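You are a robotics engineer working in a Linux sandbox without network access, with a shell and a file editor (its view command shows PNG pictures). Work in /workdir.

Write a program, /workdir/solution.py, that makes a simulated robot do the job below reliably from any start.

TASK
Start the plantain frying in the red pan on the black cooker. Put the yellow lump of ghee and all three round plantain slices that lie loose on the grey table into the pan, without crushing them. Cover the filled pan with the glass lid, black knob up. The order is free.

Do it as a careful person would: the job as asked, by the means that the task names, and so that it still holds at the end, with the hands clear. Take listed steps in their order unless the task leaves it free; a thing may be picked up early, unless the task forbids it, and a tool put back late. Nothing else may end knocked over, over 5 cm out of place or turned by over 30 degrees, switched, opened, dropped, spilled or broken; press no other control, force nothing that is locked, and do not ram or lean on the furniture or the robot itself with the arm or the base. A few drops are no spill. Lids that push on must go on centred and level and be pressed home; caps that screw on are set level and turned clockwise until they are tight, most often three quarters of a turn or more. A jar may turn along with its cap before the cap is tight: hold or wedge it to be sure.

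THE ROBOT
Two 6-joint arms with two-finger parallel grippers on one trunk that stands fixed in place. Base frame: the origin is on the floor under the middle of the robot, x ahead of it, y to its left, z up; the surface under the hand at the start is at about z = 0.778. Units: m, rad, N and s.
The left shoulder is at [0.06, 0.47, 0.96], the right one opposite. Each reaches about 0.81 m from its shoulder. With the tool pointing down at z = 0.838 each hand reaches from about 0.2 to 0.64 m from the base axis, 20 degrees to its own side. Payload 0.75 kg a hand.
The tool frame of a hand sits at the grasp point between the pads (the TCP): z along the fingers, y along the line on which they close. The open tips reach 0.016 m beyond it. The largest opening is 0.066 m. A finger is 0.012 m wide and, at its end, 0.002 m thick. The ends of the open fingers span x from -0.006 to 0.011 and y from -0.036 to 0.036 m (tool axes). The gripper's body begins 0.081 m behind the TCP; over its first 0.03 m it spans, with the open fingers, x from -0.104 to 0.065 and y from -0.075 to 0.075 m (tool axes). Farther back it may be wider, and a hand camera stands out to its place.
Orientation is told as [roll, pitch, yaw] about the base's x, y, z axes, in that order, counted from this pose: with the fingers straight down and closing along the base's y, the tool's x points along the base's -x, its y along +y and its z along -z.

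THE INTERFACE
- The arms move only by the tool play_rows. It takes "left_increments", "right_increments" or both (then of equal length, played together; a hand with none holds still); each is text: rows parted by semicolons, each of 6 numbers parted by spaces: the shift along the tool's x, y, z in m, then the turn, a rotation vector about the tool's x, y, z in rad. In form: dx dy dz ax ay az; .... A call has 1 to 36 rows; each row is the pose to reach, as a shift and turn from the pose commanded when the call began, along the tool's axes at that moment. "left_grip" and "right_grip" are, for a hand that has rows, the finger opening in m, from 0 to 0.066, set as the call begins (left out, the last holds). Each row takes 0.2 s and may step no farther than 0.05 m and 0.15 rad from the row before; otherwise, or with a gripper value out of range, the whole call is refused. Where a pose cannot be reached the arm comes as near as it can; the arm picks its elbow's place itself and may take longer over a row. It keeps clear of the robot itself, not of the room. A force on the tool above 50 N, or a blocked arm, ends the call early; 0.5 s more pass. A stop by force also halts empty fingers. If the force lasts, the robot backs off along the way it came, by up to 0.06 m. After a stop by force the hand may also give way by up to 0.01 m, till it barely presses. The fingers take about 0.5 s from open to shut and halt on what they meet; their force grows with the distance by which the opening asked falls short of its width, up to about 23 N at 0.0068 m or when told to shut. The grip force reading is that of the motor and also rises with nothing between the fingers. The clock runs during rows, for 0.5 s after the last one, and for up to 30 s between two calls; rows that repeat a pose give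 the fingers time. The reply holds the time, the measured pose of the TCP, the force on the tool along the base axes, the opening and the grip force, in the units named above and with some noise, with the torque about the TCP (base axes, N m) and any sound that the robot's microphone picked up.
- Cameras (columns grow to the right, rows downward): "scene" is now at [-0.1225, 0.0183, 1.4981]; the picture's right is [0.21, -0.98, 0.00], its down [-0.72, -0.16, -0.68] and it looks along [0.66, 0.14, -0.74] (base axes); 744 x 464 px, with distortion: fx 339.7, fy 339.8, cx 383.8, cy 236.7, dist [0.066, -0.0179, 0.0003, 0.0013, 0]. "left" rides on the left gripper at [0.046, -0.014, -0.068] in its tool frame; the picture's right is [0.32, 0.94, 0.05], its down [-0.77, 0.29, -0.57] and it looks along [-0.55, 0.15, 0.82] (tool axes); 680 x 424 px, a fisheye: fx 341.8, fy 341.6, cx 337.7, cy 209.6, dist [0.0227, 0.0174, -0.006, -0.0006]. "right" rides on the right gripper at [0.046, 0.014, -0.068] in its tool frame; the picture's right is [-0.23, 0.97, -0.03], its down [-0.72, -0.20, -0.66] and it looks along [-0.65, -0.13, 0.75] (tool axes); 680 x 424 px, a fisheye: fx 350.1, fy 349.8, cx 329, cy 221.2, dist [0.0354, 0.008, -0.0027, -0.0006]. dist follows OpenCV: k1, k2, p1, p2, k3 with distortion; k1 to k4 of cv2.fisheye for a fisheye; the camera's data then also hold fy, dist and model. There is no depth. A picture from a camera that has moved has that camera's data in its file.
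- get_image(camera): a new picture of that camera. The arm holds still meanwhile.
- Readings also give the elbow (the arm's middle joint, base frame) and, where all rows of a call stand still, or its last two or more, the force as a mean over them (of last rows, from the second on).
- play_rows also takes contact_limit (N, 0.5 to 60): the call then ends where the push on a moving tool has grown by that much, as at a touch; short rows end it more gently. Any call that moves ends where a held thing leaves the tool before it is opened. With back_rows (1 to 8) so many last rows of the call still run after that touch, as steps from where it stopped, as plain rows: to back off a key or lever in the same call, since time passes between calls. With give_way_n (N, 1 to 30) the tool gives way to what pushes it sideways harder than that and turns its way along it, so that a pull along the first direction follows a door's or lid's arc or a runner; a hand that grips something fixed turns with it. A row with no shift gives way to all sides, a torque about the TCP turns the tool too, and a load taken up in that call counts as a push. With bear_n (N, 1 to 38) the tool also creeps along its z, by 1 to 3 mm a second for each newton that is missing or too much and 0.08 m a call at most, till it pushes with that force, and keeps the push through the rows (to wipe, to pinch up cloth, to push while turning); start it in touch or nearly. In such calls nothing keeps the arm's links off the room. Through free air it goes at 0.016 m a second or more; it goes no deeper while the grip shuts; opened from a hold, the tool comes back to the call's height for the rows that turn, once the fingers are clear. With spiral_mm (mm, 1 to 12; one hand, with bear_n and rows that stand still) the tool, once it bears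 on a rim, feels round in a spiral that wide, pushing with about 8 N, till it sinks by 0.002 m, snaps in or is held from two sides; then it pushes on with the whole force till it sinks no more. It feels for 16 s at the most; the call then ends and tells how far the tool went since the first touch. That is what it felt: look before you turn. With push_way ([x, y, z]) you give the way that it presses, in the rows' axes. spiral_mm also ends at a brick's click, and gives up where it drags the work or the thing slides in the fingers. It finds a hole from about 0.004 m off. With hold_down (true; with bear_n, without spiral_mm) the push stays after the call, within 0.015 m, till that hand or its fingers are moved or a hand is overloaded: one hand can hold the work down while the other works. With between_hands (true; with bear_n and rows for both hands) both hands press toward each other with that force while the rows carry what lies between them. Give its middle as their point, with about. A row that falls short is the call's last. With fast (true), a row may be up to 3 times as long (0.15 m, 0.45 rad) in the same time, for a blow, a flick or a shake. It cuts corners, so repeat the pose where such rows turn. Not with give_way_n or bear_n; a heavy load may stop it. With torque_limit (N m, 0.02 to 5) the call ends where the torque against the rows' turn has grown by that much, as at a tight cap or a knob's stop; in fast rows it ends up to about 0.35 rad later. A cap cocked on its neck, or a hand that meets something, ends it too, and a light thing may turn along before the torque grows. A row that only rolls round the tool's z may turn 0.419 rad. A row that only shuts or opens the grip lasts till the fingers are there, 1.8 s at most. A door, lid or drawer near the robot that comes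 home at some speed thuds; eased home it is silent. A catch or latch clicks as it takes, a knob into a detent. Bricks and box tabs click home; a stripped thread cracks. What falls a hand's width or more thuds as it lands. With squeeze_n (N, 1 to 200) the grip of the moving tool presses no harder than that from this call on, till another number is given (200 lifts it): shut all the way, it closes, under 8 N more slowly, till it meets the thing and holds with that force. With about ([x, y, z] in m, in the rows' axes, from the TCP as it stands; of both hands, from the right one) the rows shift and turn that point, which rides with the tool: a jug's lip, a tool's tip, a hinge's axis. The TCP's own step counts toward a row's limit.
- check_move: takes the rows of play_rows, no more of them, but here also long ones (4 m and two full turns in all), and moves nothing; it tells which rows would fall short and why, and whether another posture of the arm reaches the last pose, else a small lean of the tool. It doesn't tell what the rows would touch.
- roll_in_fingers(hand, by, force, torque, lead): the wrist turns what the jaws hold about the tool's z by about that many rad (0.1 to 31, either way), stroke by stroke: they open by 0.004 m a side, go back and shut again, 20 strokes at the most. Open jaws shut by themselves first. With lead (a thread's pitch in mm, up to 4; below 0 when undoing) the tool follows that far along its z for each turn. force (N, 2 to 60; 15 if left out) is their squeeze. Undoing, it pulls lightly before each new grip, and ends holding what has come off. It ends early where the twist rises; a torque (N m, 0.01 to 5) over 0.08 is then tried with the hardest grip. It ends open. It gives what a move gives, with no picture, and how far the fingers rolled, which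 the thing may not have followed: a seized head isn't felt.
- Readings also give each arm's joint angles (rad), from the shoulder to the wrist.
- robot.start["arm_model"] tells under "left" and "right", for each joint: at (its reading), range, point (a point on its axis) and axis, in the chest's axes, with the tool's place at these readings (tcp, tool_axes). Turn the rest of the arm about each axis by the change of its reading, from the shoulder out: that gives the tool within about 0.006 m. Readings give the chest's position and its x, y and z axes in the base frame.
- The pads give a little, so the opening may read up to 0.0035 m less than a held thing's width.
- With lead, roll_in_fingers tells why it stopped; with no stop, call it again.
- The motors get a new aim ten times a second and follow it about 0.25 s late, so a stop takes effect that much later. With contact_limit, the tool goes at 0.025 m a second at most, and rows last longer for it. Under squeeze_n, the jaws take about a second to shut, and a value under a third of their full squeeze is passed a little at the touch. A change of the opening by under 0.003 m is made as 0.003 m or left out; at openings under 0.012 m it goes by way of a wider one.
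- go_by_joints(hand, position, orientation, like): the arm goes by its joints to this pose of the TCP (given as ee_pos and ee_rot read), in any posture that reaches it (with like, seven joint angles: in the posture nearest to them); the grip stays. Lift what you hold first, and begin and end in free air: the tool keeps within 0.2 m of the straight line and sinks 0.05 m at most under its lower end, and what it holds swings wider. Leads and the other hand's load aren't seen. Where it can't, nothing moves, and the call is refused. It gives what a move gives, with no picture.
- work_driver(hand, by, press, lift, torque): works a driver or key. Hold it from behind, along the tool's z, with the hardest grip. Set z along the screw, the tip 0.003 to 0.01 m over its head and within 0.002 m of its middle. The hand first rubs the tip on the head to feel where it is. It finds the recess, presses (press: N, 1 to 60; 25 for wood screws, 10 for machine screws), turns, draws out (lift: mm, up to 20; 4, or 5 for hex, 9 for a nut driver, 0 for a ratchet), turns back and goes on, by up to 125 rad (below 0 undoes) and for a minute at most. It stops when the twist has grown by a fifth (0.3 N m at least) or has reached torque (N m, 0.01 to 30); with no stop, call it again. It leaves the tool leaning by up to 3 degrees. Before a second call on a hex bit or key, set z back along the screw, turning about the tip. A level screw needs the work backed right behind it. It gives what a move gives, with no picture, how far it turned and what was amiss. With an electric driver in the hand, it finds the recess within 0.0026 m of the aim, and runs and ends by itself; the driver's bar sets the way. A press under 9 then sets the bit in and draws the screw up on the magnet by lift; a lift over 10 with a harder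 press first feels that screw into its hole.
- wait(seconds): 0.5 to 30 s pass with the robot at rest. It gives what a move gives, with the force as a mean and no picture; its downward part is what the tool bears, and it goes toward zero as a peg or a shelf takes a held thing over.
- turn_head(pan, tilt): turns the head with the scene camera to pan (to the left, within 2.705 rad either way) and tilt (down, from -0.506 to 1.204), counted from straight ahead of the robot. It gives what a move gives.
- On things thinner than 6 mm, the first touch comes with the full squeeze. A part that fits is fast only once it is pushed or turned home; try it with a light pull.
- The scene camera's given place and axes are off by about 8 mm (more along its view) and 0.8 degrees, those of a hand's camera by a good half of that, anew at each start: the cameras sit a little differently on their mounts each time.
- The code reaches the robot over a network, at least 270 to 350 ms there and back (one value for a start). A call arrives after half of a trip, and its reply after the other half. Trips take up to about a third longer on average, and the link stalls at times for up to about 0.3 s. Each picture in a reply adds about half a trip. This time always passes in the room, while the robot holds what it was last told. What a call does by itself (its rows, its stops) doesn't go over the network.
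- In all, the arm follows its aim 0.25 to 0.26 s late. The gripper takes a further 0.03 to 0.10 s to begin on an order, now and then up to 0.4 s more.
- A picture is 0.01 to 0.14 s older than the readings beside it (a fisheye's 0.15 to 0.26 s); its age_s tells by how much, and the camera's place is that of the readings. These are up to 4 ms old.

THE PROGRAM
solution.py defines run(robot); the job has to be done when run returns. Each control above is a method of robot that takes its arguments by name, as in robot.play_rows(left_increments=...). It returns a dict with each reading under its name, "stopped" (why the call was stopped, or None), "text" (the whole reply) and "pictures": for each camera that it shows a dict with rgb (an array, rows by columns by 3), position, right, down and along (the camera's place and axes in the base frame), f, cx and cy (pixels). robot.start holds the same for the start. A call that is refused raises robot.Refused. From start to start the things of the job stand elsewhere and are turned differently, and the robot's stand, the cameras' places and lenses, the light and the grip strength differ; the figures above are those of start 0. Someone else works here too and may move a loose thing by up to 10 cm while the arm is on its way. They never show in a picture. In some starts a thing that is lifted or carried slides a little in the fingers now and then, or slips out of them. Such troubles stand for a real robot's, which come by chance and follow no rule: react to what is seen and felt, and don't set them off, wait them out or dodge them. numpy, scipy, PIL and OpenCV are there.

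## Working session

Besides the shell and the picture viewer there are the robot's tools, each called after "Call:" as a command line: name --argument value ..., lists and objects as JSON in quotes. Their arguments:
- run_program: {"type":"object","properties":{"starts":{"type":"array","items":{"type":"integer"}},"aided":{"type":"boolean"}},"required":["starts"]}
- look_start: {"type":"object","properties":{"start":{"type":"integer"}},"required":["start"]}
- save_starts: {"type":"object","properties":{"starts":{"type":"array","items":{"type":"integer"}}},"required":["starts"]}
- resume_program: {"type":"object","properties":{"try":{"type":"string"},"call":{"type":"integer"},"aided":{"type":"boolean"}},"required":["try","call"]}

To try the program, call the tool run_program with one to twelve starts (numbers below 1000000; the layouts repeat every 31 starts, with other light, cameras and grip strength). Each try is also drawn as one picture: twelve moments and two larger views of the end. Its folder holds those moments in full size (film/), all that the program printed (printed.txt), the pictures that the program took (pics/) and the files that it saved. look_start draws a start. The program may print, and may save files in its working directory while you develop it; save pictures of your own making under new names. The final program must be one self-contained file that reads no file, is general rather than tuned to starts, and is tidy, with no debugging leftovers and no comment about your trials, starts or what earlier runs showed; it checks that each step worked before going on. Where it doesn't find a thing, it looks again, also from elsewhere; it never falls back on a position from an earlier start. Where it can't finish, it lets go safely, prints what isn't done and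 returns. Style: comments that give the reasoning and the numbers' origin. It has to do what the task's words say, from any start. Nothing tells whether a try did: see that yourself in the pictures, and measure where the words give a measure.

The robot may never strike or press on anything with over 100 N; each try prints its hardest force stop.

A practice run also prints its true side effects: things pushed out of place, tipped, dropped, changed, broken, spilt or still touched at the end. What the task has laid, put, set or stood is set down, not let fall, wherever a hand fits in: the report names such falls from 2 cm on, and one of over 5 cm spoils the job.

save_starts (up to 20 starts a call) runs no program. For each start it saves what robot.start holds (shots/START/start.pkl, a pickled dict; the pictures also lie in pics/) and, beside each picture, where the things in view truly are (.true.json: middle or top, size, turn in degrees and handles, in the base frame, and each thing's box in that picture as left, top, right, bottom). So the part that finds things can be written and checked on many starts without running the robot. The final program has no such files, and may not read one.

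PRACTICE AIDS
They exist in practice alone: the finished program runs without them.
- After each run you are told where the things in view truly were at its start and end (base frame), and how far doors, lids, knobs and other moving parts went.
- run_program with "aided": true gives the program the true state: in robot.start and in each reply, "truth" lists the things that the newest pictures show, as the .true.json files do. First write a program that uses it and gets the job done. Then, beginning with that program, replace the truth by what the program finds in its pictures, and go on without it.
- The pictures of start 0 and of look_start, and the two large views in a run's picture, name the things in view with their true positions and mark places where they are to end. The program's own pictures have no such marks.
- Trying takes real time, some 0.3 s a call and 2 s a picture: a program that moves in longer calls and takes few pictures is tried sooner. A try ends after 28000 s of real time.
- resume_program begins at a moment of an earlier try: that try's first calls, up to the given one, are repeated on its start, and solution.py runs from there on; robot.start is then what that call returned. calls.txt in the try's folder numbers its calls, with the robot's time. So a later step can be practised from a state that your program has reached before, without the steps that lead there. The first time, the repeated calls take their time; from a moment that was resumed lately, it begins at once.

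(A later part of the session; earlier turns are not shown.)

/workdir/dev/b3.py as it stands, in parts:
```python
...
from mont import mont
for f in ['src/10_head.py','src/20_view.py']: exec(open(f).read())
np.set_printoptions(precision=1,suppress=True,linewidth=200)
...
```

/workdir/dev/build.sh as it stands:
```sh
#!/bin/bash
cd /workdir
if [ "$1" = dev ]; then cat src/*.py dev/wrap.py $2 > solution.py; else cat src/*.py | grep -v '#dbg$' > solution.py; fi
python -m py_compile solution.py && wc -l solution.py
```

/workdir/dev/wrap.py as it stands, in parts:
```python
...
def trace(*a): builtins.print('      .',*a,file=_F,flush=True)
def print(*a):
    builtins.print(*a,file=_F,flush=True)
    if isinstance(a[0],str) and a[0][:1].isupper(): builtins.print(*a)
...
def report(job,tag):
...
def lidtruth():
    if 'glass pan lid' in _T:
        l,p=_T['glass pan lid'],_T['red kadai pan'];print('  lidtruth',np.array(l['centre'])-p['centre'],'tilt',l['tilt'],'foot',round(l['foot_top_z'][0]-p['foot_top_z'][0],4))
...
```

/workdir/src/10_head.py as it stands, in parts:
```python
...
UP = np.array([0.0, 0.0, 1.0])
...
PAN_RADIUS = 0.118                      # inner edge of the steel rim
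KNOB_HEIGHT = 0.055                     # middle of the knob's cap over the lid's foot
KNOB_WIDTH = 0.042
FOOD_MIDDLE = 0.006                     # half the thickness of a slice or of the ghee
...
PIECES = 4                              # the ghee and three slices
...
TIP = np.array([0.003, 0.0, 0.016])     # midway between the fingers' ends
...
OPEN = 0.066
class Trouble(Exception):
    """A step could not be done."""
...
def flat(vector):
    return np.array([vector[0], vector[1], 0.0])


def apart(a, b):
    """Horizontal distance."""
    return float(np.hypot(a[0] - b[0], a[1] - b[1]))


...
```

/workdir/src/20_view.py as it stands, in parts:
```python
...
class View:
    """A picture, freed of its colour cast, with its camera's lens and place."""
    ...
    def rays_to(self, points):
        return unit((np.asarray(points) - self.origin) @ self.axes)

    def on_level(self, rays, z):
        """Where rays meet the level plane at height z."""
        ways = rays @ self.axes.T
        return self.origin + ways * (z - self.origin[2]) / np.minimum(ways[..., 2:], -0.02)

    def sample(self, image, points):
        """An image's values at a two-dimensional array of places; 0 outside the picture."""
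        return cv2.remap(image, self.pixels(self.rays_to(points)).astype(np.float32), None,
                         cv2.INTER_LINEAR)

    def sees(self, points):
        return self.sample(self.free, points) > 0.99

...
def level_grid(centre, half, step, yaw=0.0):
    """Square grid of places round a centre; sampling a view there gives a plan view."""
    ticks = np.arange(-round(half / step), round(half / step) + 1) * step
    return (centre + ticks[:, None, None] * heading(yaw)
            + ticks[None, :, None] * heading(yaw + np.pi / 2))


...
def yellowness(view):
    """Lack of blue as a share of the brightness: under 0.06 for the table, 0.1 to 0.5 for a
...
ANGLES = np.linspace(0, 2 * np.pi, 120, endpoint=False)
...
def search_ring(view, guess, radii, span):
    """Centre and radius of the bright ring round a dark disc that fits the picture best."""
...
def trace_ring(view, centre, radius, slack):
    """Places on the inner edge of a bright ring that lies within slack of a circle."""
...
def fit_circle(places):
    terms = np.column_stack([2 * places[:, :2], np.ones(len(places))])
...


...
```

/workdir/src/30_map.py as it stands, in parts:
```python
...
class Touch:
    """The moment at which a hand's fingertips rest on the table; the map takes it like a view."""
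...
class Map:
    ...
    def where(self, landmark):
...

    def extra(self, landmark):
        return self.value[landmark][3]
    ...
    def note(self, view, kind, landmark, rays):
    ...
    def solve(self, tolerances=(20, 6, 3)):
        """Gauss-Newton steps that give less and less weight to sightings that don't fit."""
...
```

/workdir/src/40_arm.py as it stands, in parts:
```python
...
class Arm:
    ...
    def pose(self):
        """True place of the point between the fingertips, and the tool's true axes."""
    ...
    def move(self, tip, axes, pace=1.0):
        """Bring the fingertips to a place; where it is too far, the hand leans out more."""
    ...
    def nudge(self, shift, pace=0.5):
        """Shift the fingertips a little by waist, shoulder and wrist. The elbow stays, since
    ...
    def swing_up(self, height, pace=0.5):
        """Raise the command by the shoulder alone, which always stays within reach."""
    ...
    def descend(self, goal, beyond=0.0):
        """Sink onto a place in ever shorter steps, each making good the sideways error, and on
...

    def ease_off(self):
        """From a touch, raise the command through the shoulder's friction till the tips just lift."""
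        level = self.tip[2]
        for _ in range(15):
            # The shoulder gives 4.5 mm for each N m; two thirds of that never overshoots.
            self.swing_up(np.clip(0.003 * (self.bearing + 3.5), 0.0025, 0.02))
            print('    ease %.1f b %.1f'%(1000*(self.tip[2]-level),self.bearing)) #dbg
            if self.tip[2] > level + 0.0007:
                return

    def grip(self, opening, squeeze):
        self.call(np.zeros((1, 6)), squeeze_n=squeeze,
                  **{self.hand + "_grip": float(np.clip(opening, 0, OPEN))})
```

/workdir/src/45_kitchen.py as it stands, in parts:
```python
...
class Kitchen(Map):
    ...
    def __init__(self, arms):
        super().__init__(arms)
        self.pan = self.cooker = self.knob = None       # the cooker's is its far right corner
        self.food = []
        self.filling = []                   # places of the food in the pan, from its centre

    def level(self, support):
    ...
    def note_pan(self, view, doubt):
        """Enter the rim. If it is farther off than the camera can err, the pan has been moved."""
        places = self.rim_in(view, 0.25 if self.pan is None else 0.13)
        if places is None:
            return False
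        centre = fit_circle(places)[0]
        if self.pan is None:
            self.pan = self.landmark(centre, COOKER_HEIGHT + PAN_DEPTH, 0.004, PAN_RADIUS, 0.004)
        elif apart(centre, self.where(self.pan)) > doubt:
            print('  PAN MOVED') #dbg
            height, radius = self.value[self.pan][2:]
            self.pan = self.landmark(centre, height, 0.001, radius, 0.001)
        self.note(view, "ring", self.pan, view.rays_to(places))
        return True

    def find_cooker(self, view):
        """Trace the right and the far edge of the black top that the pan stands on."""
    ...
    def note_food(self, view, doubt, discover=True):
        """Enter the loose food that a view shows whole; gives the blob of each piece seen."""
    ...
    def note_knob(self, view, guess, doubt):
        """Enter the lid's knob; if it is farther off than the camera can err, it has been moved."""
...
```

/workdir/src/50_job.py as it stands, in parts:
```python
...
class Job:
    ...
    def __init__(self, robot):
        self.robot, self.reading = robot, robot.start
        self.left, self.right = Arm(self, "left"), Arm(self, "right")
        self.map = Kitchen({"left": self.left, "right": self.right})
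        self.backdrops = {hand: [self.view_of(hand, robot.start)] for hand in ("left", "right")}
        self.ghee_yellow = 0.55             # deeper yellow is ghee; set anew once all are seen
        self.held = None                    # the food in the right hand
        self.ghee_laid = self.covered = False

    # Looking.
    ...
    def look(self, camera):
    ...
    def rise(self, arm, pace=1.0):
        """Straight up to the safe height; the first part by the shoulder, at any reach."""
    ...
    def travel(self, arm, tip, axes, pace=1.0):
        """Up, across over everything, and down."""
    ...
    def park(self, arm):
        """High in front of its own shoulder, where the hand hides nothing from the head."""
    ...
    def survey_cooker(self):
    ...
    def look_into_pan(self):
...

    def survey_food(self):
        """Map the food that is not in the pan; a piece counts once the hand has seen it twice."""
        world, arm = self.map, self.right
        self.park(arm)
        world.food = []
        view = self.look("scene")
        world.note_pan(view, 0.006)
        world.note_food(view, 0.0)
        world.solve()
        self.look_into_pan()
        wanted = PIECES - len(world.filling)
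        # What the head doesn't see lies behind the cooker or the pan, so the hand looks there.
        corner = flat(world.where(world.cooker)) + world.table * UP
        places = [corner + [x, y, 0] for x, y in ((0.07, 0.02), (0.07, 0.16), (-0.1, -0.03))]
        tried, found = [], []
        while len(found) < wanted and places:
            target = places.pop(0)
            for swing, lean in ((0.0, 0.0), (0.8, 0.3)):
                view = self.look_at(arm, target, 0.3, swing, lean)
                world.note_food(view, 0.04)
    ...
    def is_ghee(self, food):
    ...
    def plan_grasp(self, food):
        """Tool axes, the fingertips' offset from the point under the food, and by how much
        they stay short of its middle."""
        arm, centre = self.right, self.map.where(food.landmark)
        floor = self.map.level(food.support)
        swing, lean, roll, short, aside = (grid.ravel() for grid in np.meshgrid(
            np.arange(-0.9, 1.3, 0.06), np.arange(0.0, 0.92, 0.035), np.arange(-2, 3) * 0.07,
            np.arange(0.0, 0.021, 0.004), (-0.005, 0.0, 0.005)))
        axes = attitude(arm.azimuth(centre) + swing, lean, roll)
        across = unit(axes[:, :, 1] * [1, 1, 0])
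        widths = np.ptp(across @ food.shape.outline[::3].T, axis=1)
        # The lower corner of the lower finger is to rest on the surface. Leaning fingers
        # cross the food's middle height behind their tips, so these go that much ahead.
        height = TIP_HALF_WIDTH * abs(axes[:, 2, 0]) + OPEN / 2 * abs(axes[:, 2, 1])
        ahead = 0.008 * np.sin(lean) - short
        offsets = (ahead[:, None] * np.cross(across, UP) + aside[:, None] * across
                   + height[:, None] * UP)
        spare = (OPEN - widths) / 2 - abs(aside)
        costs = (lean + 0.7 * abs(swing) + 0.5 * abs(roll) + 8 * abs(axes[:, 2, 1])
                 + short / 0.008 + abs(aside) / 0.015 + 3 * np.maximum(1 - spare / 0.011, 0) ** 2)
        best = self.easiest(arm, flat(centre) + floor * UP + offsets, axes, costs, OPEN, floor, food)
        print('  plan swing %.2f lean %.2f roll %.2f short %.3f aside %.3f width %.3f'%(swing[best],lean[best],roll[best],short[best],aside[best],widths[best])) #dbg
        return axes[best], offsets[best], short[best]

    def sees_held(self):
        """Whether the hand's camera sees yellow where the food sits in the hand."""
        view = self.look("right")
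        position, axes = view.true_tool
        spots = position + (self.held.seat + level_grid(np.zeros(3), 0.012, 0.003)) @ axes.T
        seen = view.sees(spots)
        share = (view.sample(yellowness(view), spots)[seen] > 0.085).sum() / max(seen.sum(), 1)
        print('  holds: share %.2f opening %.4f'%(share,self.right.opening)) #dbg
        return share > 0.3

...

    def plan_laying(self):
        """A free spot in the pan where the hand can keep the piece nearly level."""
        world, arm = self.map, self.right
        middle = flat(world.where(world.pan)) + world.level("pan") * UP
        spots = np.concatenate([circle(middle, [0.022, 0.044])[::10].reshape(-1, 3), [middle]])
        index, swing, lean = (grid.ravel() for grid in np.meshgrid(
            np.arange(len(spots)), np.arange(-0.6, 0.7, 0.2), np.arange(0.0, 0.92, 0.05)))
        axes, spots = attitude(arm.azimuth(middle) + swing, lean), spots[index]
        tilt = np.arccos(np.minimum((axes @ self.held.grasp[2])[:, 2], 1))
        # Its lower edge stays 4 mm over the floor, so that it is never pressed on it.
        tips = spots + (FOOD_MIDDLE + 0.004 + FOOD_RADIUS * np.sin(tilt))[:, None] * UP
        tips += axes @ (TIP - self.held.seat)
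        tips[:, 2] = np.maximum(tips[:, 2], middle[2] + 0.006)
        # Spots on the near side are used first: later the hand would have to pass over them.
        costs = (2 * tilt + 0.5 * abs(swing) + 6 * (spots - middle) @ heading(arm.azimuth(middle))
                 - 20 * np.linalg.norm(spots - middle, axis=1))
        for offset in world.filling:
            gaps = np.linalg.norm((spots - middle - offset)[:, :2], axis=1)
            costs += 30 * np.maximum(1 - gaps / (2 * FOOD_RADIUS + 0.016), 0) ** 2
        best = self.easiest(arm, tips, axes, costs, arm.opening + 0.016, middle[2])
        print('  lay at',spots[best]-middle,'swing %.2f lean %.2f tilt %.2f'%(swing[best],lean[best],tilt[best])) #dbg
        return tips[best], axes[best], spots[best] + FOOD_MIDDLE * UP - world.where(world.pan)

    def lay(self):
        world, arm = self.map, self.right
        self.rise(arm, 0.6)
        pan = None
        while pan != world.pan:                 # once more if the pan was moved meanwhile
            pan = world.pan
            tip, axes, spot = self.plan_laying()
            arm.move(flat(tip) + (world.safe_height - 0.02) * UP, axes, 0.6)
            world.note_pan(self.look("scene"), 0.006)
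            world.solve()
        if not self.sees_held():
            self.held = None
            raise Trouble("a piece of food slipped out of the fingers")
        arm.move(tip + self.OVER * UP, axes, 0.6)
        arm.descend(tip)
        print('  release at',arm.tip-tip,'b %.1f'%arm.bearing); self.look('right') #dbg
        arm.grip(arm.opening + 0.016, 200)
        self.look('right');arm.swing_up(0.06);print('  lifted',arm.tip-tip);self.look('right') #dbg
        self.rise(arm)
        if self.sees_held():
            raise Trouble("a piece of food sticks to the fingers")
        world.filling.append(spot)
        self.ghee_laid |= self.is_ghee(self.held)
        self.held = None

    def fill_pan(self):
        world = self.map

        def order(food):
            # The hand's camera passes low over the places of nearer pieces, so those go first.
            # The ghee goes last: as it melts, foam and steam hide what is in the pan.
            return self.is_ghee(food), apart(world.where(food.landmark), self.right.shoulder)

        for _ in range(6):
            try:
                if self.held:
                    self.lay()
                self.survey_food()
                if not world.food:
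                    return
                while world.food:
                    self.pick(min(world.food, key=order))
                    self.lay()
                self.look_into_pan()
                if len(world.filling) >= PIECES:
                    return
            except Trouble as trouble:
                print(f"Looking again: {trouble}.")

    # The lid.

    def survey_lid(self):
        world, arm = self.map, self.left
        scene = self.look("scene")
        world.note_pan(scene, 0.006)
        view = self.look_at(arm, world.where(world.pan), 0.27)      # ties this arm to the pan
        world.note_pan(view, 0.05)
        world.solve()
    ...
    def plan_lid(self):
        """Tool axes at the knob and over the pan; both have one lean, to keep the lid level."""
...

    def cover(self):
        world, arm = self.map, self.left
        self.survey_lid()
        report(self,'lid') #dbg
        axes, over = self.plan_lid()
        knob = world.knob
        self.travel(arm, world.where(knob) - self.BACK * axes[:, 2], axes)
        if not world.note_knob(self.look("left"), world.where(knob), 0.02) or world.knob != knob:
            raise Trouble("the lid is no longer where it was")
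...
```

View /workdir/dev/m1.png

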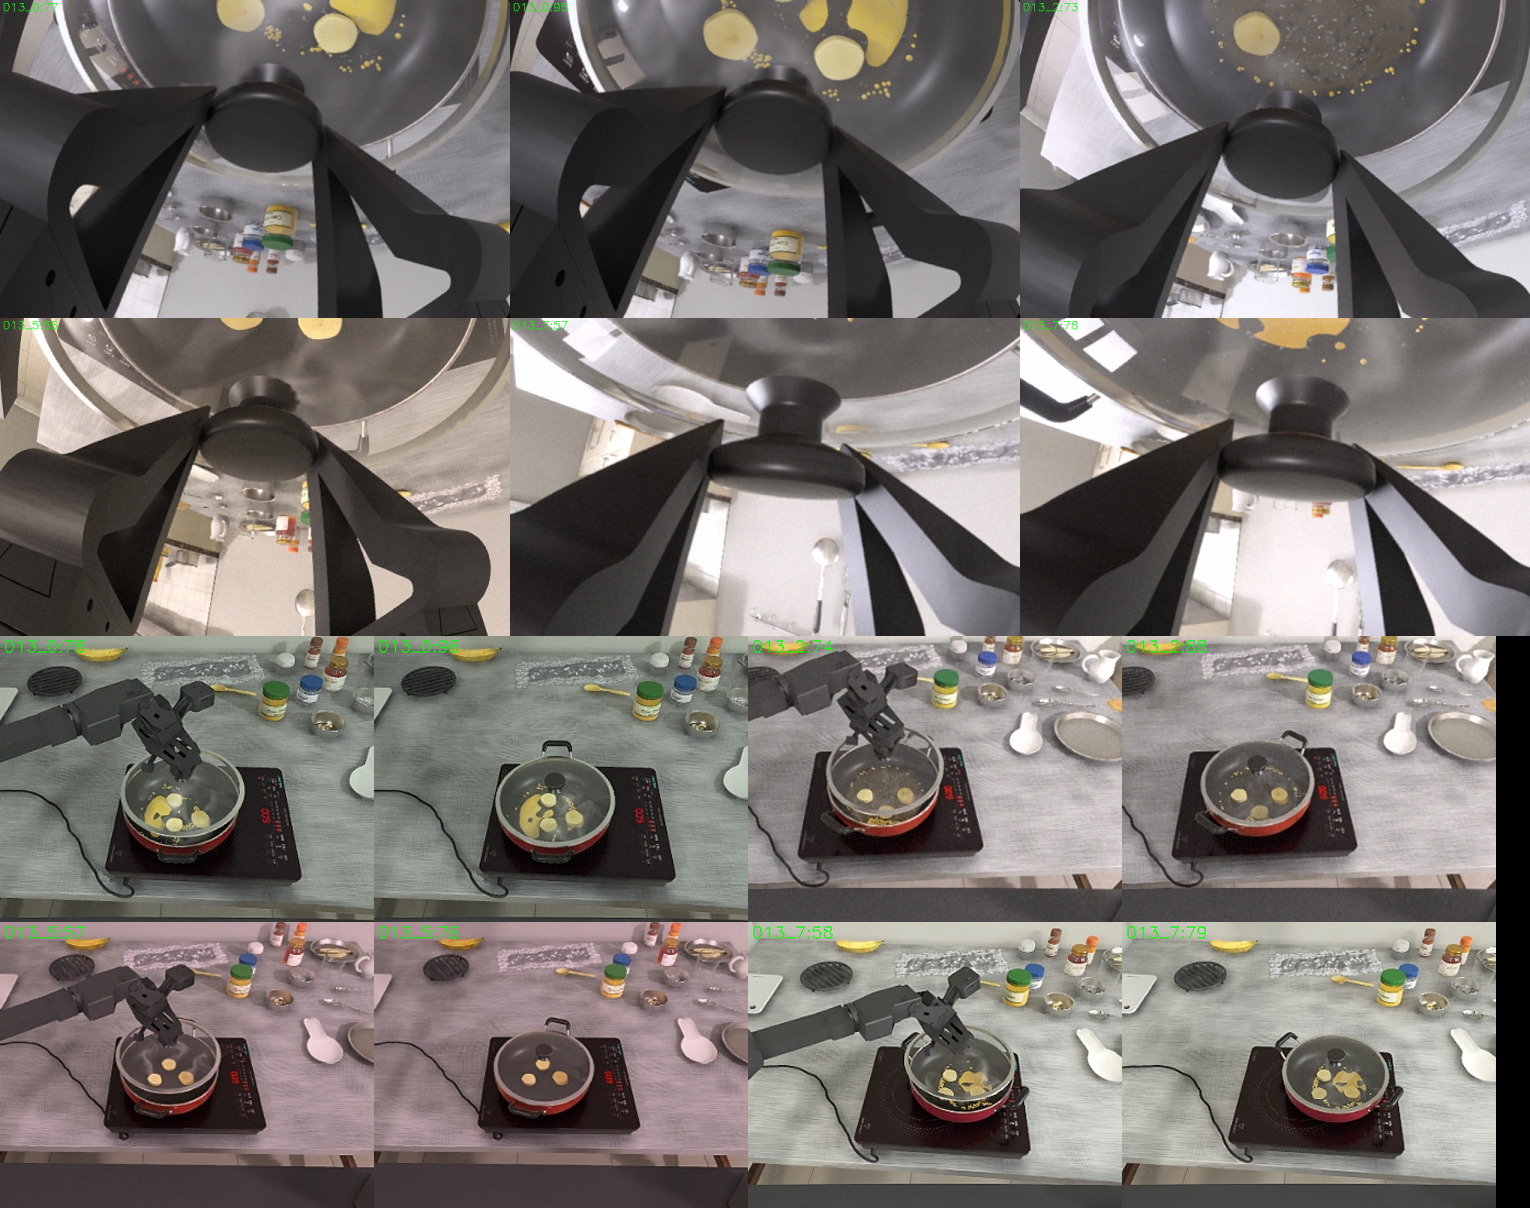

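```bash
cd /workdir && cat > dev/f1.py <<'E'
import sys,pickle,glob
src=''.join(open(f).read() for f in sorted(glob.glob('/workdir/src/*.py')))
exec('\n'.join(l for l in src.split('\n') if not l.endswith('#dbg')))
np.set_printoptions(precision=1,suppress=True,linewidth=200)
for d in ['013_start0','013_start2','013_start5','013_start7','012_start0','012_start2','012_start3']:
    L=pickle.load(open(f'/workdir/runs/{d}/log.pkl','rb'));print(d);ref=None;out=[]
    for n,k,r in L:
        if n!='get_image' or k['camera']!='scene':continue
        T={t['name']:t for t in r['truth']}
        if 'glass pan lid' not in T or 'red kadai pan' not in T: continue
        l,p=T['glass pan lid'],T['red kadai pan'];o=np.array(l['centre'])-p['centre']
        z=p['foot_top_z'][0]+.065;g=np.array([*p['centre'][:2],z])
        if np.hypot(*o[:2])>.25: last=r;continue
        if o[2]>.06: continue
        if ref is None:
            v=View('scene',last['pictures']['scene'],last);ref=fit_circle(trace_ring(v,*search_ring(v,g,.118*np.linspace(.9,1.1,11),.05),.01))
        v=View('scene',r['pictures']['scene'],r)
        P=trace_ring(v,*search_ring(v,ref[0]+.006*UP,ref[1]*np.linspace(.9,1.0,6),.03),.006);c,R=fit_circle(P)
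        out.append(' '.join(map(str,['true',1000*(o-[0,0,.047]),l['tilt'],'seen',1000*(c-ref[0])[:2],'r %.3f'%(R/ref[1]),len(P)])))
    for o in (out[:-5:2]+out[-2:]): print('  ',o)
E
python dev/f1.py
```

```text
013_start0
   true [ 0.  2. 10.] 3 seen [8.3 2.8] r 0.976 48
   true [1. 0. 4.] 2 seen [4.  1.3] r 0.963 59
   true [1. 0. 2.] 1 seen [1.9 0.4] r 0.962 55
   true [0. 0. 1.] 0 seen [0.1 0.4] r 0.963 60
   true [ 0. -1.  0.] 0 seen [-1.1 -0.4] r 0.960 57
   true [ 0. -1.  0.] 0 seen [-0.9 -0.5] r 0.961 53
013_start2
   true [-2.  0. 12.] 2 seen [ 5.5 -0.8] r 0.977 51
   true [0. 0. 5.] 2 seen [6.2 2. ] r 0.989 80
   true [-2.  0.  1.] 0 seen [-0.4  1.1] r 0.976 81
   true [ 1. -1. -0.] 0 seen [ 1.8 -0.1] r 0.975 78
   true [ 1. -1. -0.] 0 seen [ 1.9 -0.2] r 0.974 77
013_start5
   true [-1.  1. 10.] 3 seen [8.5 0.4] r 0.977 80
   true [ 0. -1.  6.] 3 seen [ 5.2 -0.9] r 0.968 78
   true [ 1. -1.  3.] 2 seen [ 3.3 -0.9] r 0.968 78
   true [ 1.  1. -1.] 0 seen [-0.4  1. ] r 0.966 85
   true [ 1. -2. -1.] 0 seen [-0.1 -1.4] r 0.966 82
   true [ 1. -2. -1.] 0 seen [ 0.1 -1.4] r 0.966 84
013_start7
   true [ 0. -1. 13.] 2 seen [10.5 -2.2] r 0.980 68
   true [-1.  0.  8.] 3 seen [ 5.3 -0.3] r 0.970 78
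   true [ 0. -1.  4.] 2 seen [ 2.4 -0.3] r 0.965 70
   true [1. 0. 2.] 1 seen [ 2.  -0.4] r 0.968 72
   true [1. 0. 1.] 1 seen [1.  0.3] r 0.968 76
   true [1. 0. 0.] 0 seen [0.2 0.5] r 0.968 82
   true [0. 0. 0.] 0 seen [-0.9 -0.1] r 0.969 78
   true [0. 0. 0.] 0 seen [-0.9 -0.1] r 0.969 85
012_start0
   true [-2. -2.  3.] 2 seen [ 1.7 -4.5] r 0.960 73
   true [-1. -3.  3.] 2 seen [ 2.7 -4.9] r 0.963 68
012_start2
   true [-2. -3.  4.] 1 seen [ 2.5 -4.2] r 0.975 92
   true [-2. -3.  3.] 2 seen [ 1.5 -4. ] r 0.974 89
012_start3
   true [ 6. 12.  9.] 2 seen [-4.7  0. ] r 0.999 65
   true [4. 9. 3.] 3 seen [-0.3  6.8] r 0.935 69
```

```bash
cd /workdir && python - <<'E'
p='src/40_arm.py';s=open(p).read()
a=s.index("    def ease_off(self):");b=s.index("    def grip(self, opening, squeeze):")
s=s[:a]+s[b:]
open(p,'w').write(s)

p='src/10_head.py';s=open(p).read()
s=s.replace("KNOB_HEIGHT = 0.055 ","LID_RING = 0.968                        # inner edge of the lid's steel ring, as a share of that\nLID_RISE = 0.006                        # height of that edge over the rim, with the lid seated\nKNOB_HEIGHT = 0.055 ")
open(p,'w').write(s)

p='src/45_kitchen.py';s=open(p).read()
s=s.replace('''        self.note(view, "ring", self.pan, view.rays_to(places))
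''','''        self.note(view, "ring", self.pan, view.rays_to(places))
        if view.camera == "scene":
            self.rim_ray = view.rays_to(centre)
''')
s=s.replace('''        self.food = []
        self.filling''','''        self.rim_ray = None                 # from the head's camera to the middle of the pan's rim
        self.food = []
        self.filling''')
s=s.rstrip('\n')+'''

    def lid_offset(self, view, rise, span):
        """From the pan's rim to the lid's ring, if that is so much higher. The head's camera
        has seen both from one place, so its error drops out. None if there is no ring."""
        # The ring is some pixels wide; this wipes out the pan's rim, which is one.
        view.grey = cv2.morphologyEx(view.grey, cv2.MORPH_OPEN, np.ones((3, 3), np.uint8))
        guess = view.on_level(self.rim_ray, self.where(self.pan)[2]) + rise * UP
        radii = LID_RING * self.extra(self.pan) * np.array([0.985, 1.0, 1.015])
        places = trace_ring(view, *search_ring(view, guess, radii, span), 0.006)
        print('  lid ring',len(places),*([fit_circle(places)[0]-guess,'%.3f'%(fit_circle(places)[1]/self.extra(self.pan))] if len(places)>5 else []));lidtruth() #dbg
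        return fit_circle(places)[0] - guess if len(places) > 0.3 * len(ANGLES) else None


'''
open(p,'w').write(s)

p='src/50_job.py';s=open(p).read()
s=s.replace('''        self.ghee_laid = self.covered = False
''','''        self.laid = self.lost = 0           # pieces seen to arrive in the pan, and slipped away
''')
s=s.replace('''        wanted = PIECES - len(world.filling)
''','''        wanted = self.missing()
''')
s=s.replace('''    def survey_food(self):''','''    def missing(self):
        """How many pieces are not in the pan; one that slipped away may have fallen into it."""
        return PIECES - int(np.clip(len(self.map.filling), self.laid, self.laid + self.lost))

    def survey_food(self):''')
s=s.replace("ahead = 0.008 * np.sin(lean) - short","ahead = 0.008 * np.sin(lean) - 0.002 - short")
s=s.replace('''                 + short / 0.008 + abs(aside) / 0.015 + 3 * np.maximum(1 - spare / 0.011, 0) ** 2)
''','''                 + short / 0.008 + abs(aside) / 0.015 + 3 * np.maximum(1 - spare / 0.011, 0) ** 2)
        costs += self.is_ghee(food) * (widths - widths.min()) / 0.007
''')
a=s.index("    def sees_held(self):");b=s.index("    def plan_laying(self):")
s=s[:a]+'''    def sees_in_hand(self, food):
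        """Whether the hand's camera sees yellow all over the food's place between the fingers."""
        view = self.look("right")
        position, axes = view.true_tool
        spots = position + (food.seat + level_grid(np.zeros(3), 0.009, 0.003)) @ axes.T
        seen = view.sees(spots)
        share = (view.sample(yellowness(view), spots)[seen] > 0.085).sum() / max(seen.sum(), 1)
        print('  holds: share %.2f opening %.4f'%(share,self.right.opening)) #dbg
        return share > 0.5

    def reach_for(self, food, axes, offset):
        """Bring the open fingers down round a piece of food; gives its width between them."""
        world, arm = self.map, self.right

        def goal():
            return flat(world.where(food.landmark)) + world.level(food.support) * UP + offset

        arm.grip(OPEN, 200)
        self.travel(arm, goal() - self.BACK * axes[:, 2], axes)
        view = self.look("right")
        blob = world.note_food(view, 0.0, discover=False).get(food)
        if blob is None:
            raise Trouble("a piece of food is no longer where it was")
        world.solve()
        report(self,'hover') #dbg
        # Measured square to the line of sight, the piece's thickness doesn't add to its width.
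        sight, rays = world.where(food.landmark) - view.origin, blob.outline - view.origin
        width = np.ptp(rays @ axes[:, 1] / (rays @ sight)) * (sight @ sight)
        print('  width %.4f ghee %s'%(width,self.is_ghee(food))) #dbg

        arm.move(goal() + self.OVER * UP, axes, 0.5)
        if food.support == "cooker":            # nothing may press on the cooker's keys
            arm.descend(goal() + 0.003 * UP)
            return width
        # The ghee is a low dome that only tips right at the table can hold. So they feel for
        # the table, which also corrects the map; if that moves the goal, they come down anew.
        for again in range(3):
            if again:
                arm.swing_up(0.055)
            if not arm.descend(goal(), 0.015) or (arm.tip - goal())[2] > 0.014:
                raise Trouble("the fingertips don't find the table")
            print('  touch at',arm.tip-goal(),'b %.1f'%arm.bearing) #dbg
            world.note(Touch("right", self.reading), "touch", None, None)
            world.solve()
            if apart(arm.tip, goal()) < 0.004:
                break
        # Tips that press on the table don't slide. This is half of the shoulder's friction,
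        # which takes the load off them but doesn't lift them yet.
        arm.swing_up(0.02)
        print('  eased',arm.tip-goal(),'b %.1f'%arm.bearing);self.goal=goal() #dbg
        return width

    def pick(self, food):
        world, arm = self.map, self.right
        axes, offset, short = self.plan_grasp(food)
        width = self.reach_for(food, axes, offset)
        tip, food.grasp = arm.pose()
        food.seat = TIP + (world.where(food.landmark) - tip) @ food.grasp * [1, 0, 1]
        if not self.sees_in_hand(food):
            raise Trouble("a piece of food is not between the fingers")
        self.held = food
        world.food.remove(food)
        # A slice is firm enough to stop the fingers at this light force. The ghee yields even
        # to that, so the opening stops them once they have nipped it.
        arm.grip(width - 0.010, 1.8)
        for _ in range(4):
            print('  gripped',arm.tip-self.goal,'opening',arm.opening,'b %.1f'%arm.bearing) #dbg
            if arm.opening < width - 0.003:
                break
            arm.swing_up(0.005, 0.1)            # the tips still drag on the table
        self.look('right') #dbg

    def lift(self):
        """Raise the food slowly by a finger's breadth, and see that it has come along."""
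        arm, floor = self.right, self.map.level(self.held.support)
        for _ in range(3):
            if arm.tip[2] < floor + 0.018:
                arm.swing_up(0.03, 0.2)
        if not self.sees_in_hand(self.held):
            self.held = None
            arm.grip(OPEN, 200)
            raise Trouble("the fingers missed a piece of food")

'''+s[b:]
a=s.index("    def lay(self):");b=s.index("    # The lid.")
s=s[:a]+'''    def lay(self):
        world, arm, food = self.map, self.right, self.held
        if arm.tip[2] < world.level(food.support) + 0.04:
            self.lift()
        self.rise(arm, 0.6)
        pan = None
        while pan != world.pan:                 # once more if the pan was moved meanwhile
            pan = world.pan
            tip, axes = self.plan_laying()
            arm.move(flat(tip) + (world.safe_height - 0.02) * UP, axes, 0.6)
            world.note_pan(self.look("scene"), 0.006)
            world.solve()
        arrived = self.sees_in_hand(food)
        # Even fingers that look empty open low over the pan, since ghee can cling to one.
        arm.move(tip + self.OVER * UP, axes, 0.6)
        if arrived:
            arm.descend(tip)
        print('  release at',arm.tip-tip,'b %.1f'%arm.bearing) #dbg
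        arm.grip(arm.opening + 0.016, 200)
        self.rise(arm)
        self.held, before = None, len(world.filling)
        self.look_into_pan()
        if not arrived or len(world.filling) <= before:
            self.lost += 1
            raise Trouble("a piece of food has slipped away")
        self.laid += 1

    def fill_pan(self):
        world = self.map

        def order(food):
            # The hand's camera passes low over the places of nearer pieces, so those go first.
            # The ghee goes last: as it melts, foam and steam hide what is in the pan.
            return self.is_ghee(food), apart(world.where(food.landmark), self.right.shoulder)

        for _ in range(8):
            try:
                if self.held:
                    self.lay()
                if self.missing():
                    self.survey_food()
                while world.food:
                    self.pick(min(world.food, key=order))
                    self.lay()
                return
            except Trouble as trouble:
                print(f"Looking again: {trouble}.")

'''+s[b:]
s=s.replace("        return tips[best], axes[best], spots[best] + FOOD_MIDDLE * UP - world.where(world.pan)\n","        return tips[best], axes[best]\n")
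a=s.index("    def cover(self):")
s=s[:a]+'''    def take_lid(self):
        """Grip the knob and lift; gives the tool's axes over the pan and the knob's place in them."""
        world, arm = self.map, self.left
        axes, over = self.plan_lid()
        knob = world.knob
        self.travel(arm, world.where(knob) - self.BACK * axes[:, 2], axes)
        if not world.note_knob(self.look("left"), world.where(knob), 0.02) or world.knob != knob:
            raise Trouble("the lid is no longer where it was")
        report(self,'lid hover') #dbg
        goal = world.where(knob) + axes @ (TIP - [0.002, 0, 0.003])
        arm.move(goal + self.OVER * UP, axes, 0.5)
        if arm.descend(goal) and (arm.tip - goal)[2] > 0.008:
            raise Trouble("something stops the hand above the knob")
        arm.grip(0.0, 200)
        tip, grasp = arm.pose()
        seat = (world.where(knob) - tip) @ grasp * [1, 0, 1]
        print('  gripped knob',arm.tip-goal,arm.opening,seat);self.look('left') #dbg
        if not 0.7 < arm.opening / KNOB_WIDTH < 1.3:
            raise Trouble("the fingers missed the knob")
        arm.move(flat(tip) + (world.safe_height + KNOB_HEIGHT - 0.02) * UP, axes, 0.5)
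        return over, seat

    def put_lid(self, over, seat):
        world, arm = self.map, self.left
        arm.move(flat(world.where(world.pan)) + (world.safe_height + KNOB_HEIGHT - 0.02) * UP, over, 0.5)
        goal = world.where(world.pan) + (KNOB_HEIGHT - 0.004) * UP - over @ seat
        arm.move(goal + 0.05 * UP, over, 0.5)
        if not arm.descend(goal, 0.025):
            raise Trouble("the lid doesn't meet the pan")
        print('  lid touch',arm.tip-goal,'b %.1f'%arm.bearing) #dbg
        # The lid's skirt drops into the pan only within 2 mm of its middle; elsewhere it rides
        # on the rim, 3 mm higher. Slide it as if it did, till it is seen where a seated lid is.
        for slides in range(5):
            view = self.look("scene")
            seated, riding = (world.lid_offset(view, LID_RISE + more, 0.04) for more in (0, 0.003))
            if seated is None or riding is None or (slides and np.linalg.norm(seated) < 0.0025):
                break
            arm.nudge(-1.2 * riding - 0.001 * UP)
        arm.grip(OPEN, 200)
        arm.move(arm.tip + 0.1 * UP, over, 0.5)

    def cover(self):
        for _ in range(4):
            try:
                self.survey_lid()
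                self.put_lid(*self.take_lid())
            except Trouble as trouble:
                print(f"Looking again: {trouble}.")
                self.left.grip(OPEN, 200)
            self.park(self.left)
            offset = self.map.lid_offset(self.look("scene"), LID_RISE, 0.1)
            if offset is not None and np.linalg.norm(offset) < 0.01:
                return

    def do(self):
        self.survey_cooker()
        self.fill_pan()
        self.park(self.right)
        self.cover()
        print('Missing',self.missing()) #dbg


def run(robot):
    Job(robot).do()
'''
open(p,'w').write(s)
E
dev/build.sh dev
cat > dev/gr.sh <<'E'
#!/bin/bash
# one line per grasp
for d in "$@"; do echo "== $d"; grep -v '^      \.' $d/trace.txt | grep 'plan swing\|  width\|touch\|eased\|gripped\|holds\|Looking\|lid ring\|lidtruth\|filling\|MOVED' | python -c "
import sys,re
o=''
for l in sys.stdin:
    l=re.sub(r'-?0\.\d{3,4}(?=[ \]\n])|-?0\.(?= |\])',lambda m:'%.0f'%(1000*float(m.group())),l) if 'filling' not in l and 'lid ring' not in l else l
    l=' '.join(l.split()).replace('[ ','[').replace(' ]',']')
    if l.startswith('filling'): l='N%d'%(l.count('[')-1)
    for a,b in (('plan swing','\nsw'),(' roll 0.00',''),(' short 0 aside 0',''),('ghee False',''),('ghee True','GHEE'),('touch at','T'),('holds: share','h'),(' opening',' o'),('gripped knob','\nknob'),('gripped','G'),('eased','E'),('width','w'),('lid ring','R'),('lidtruth','=')): l=l.replace(a,b)
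    o+=' '+l
print(o)"; done
E
chmod +x dev/gr.sh
```

```text
1428 solution.py
```

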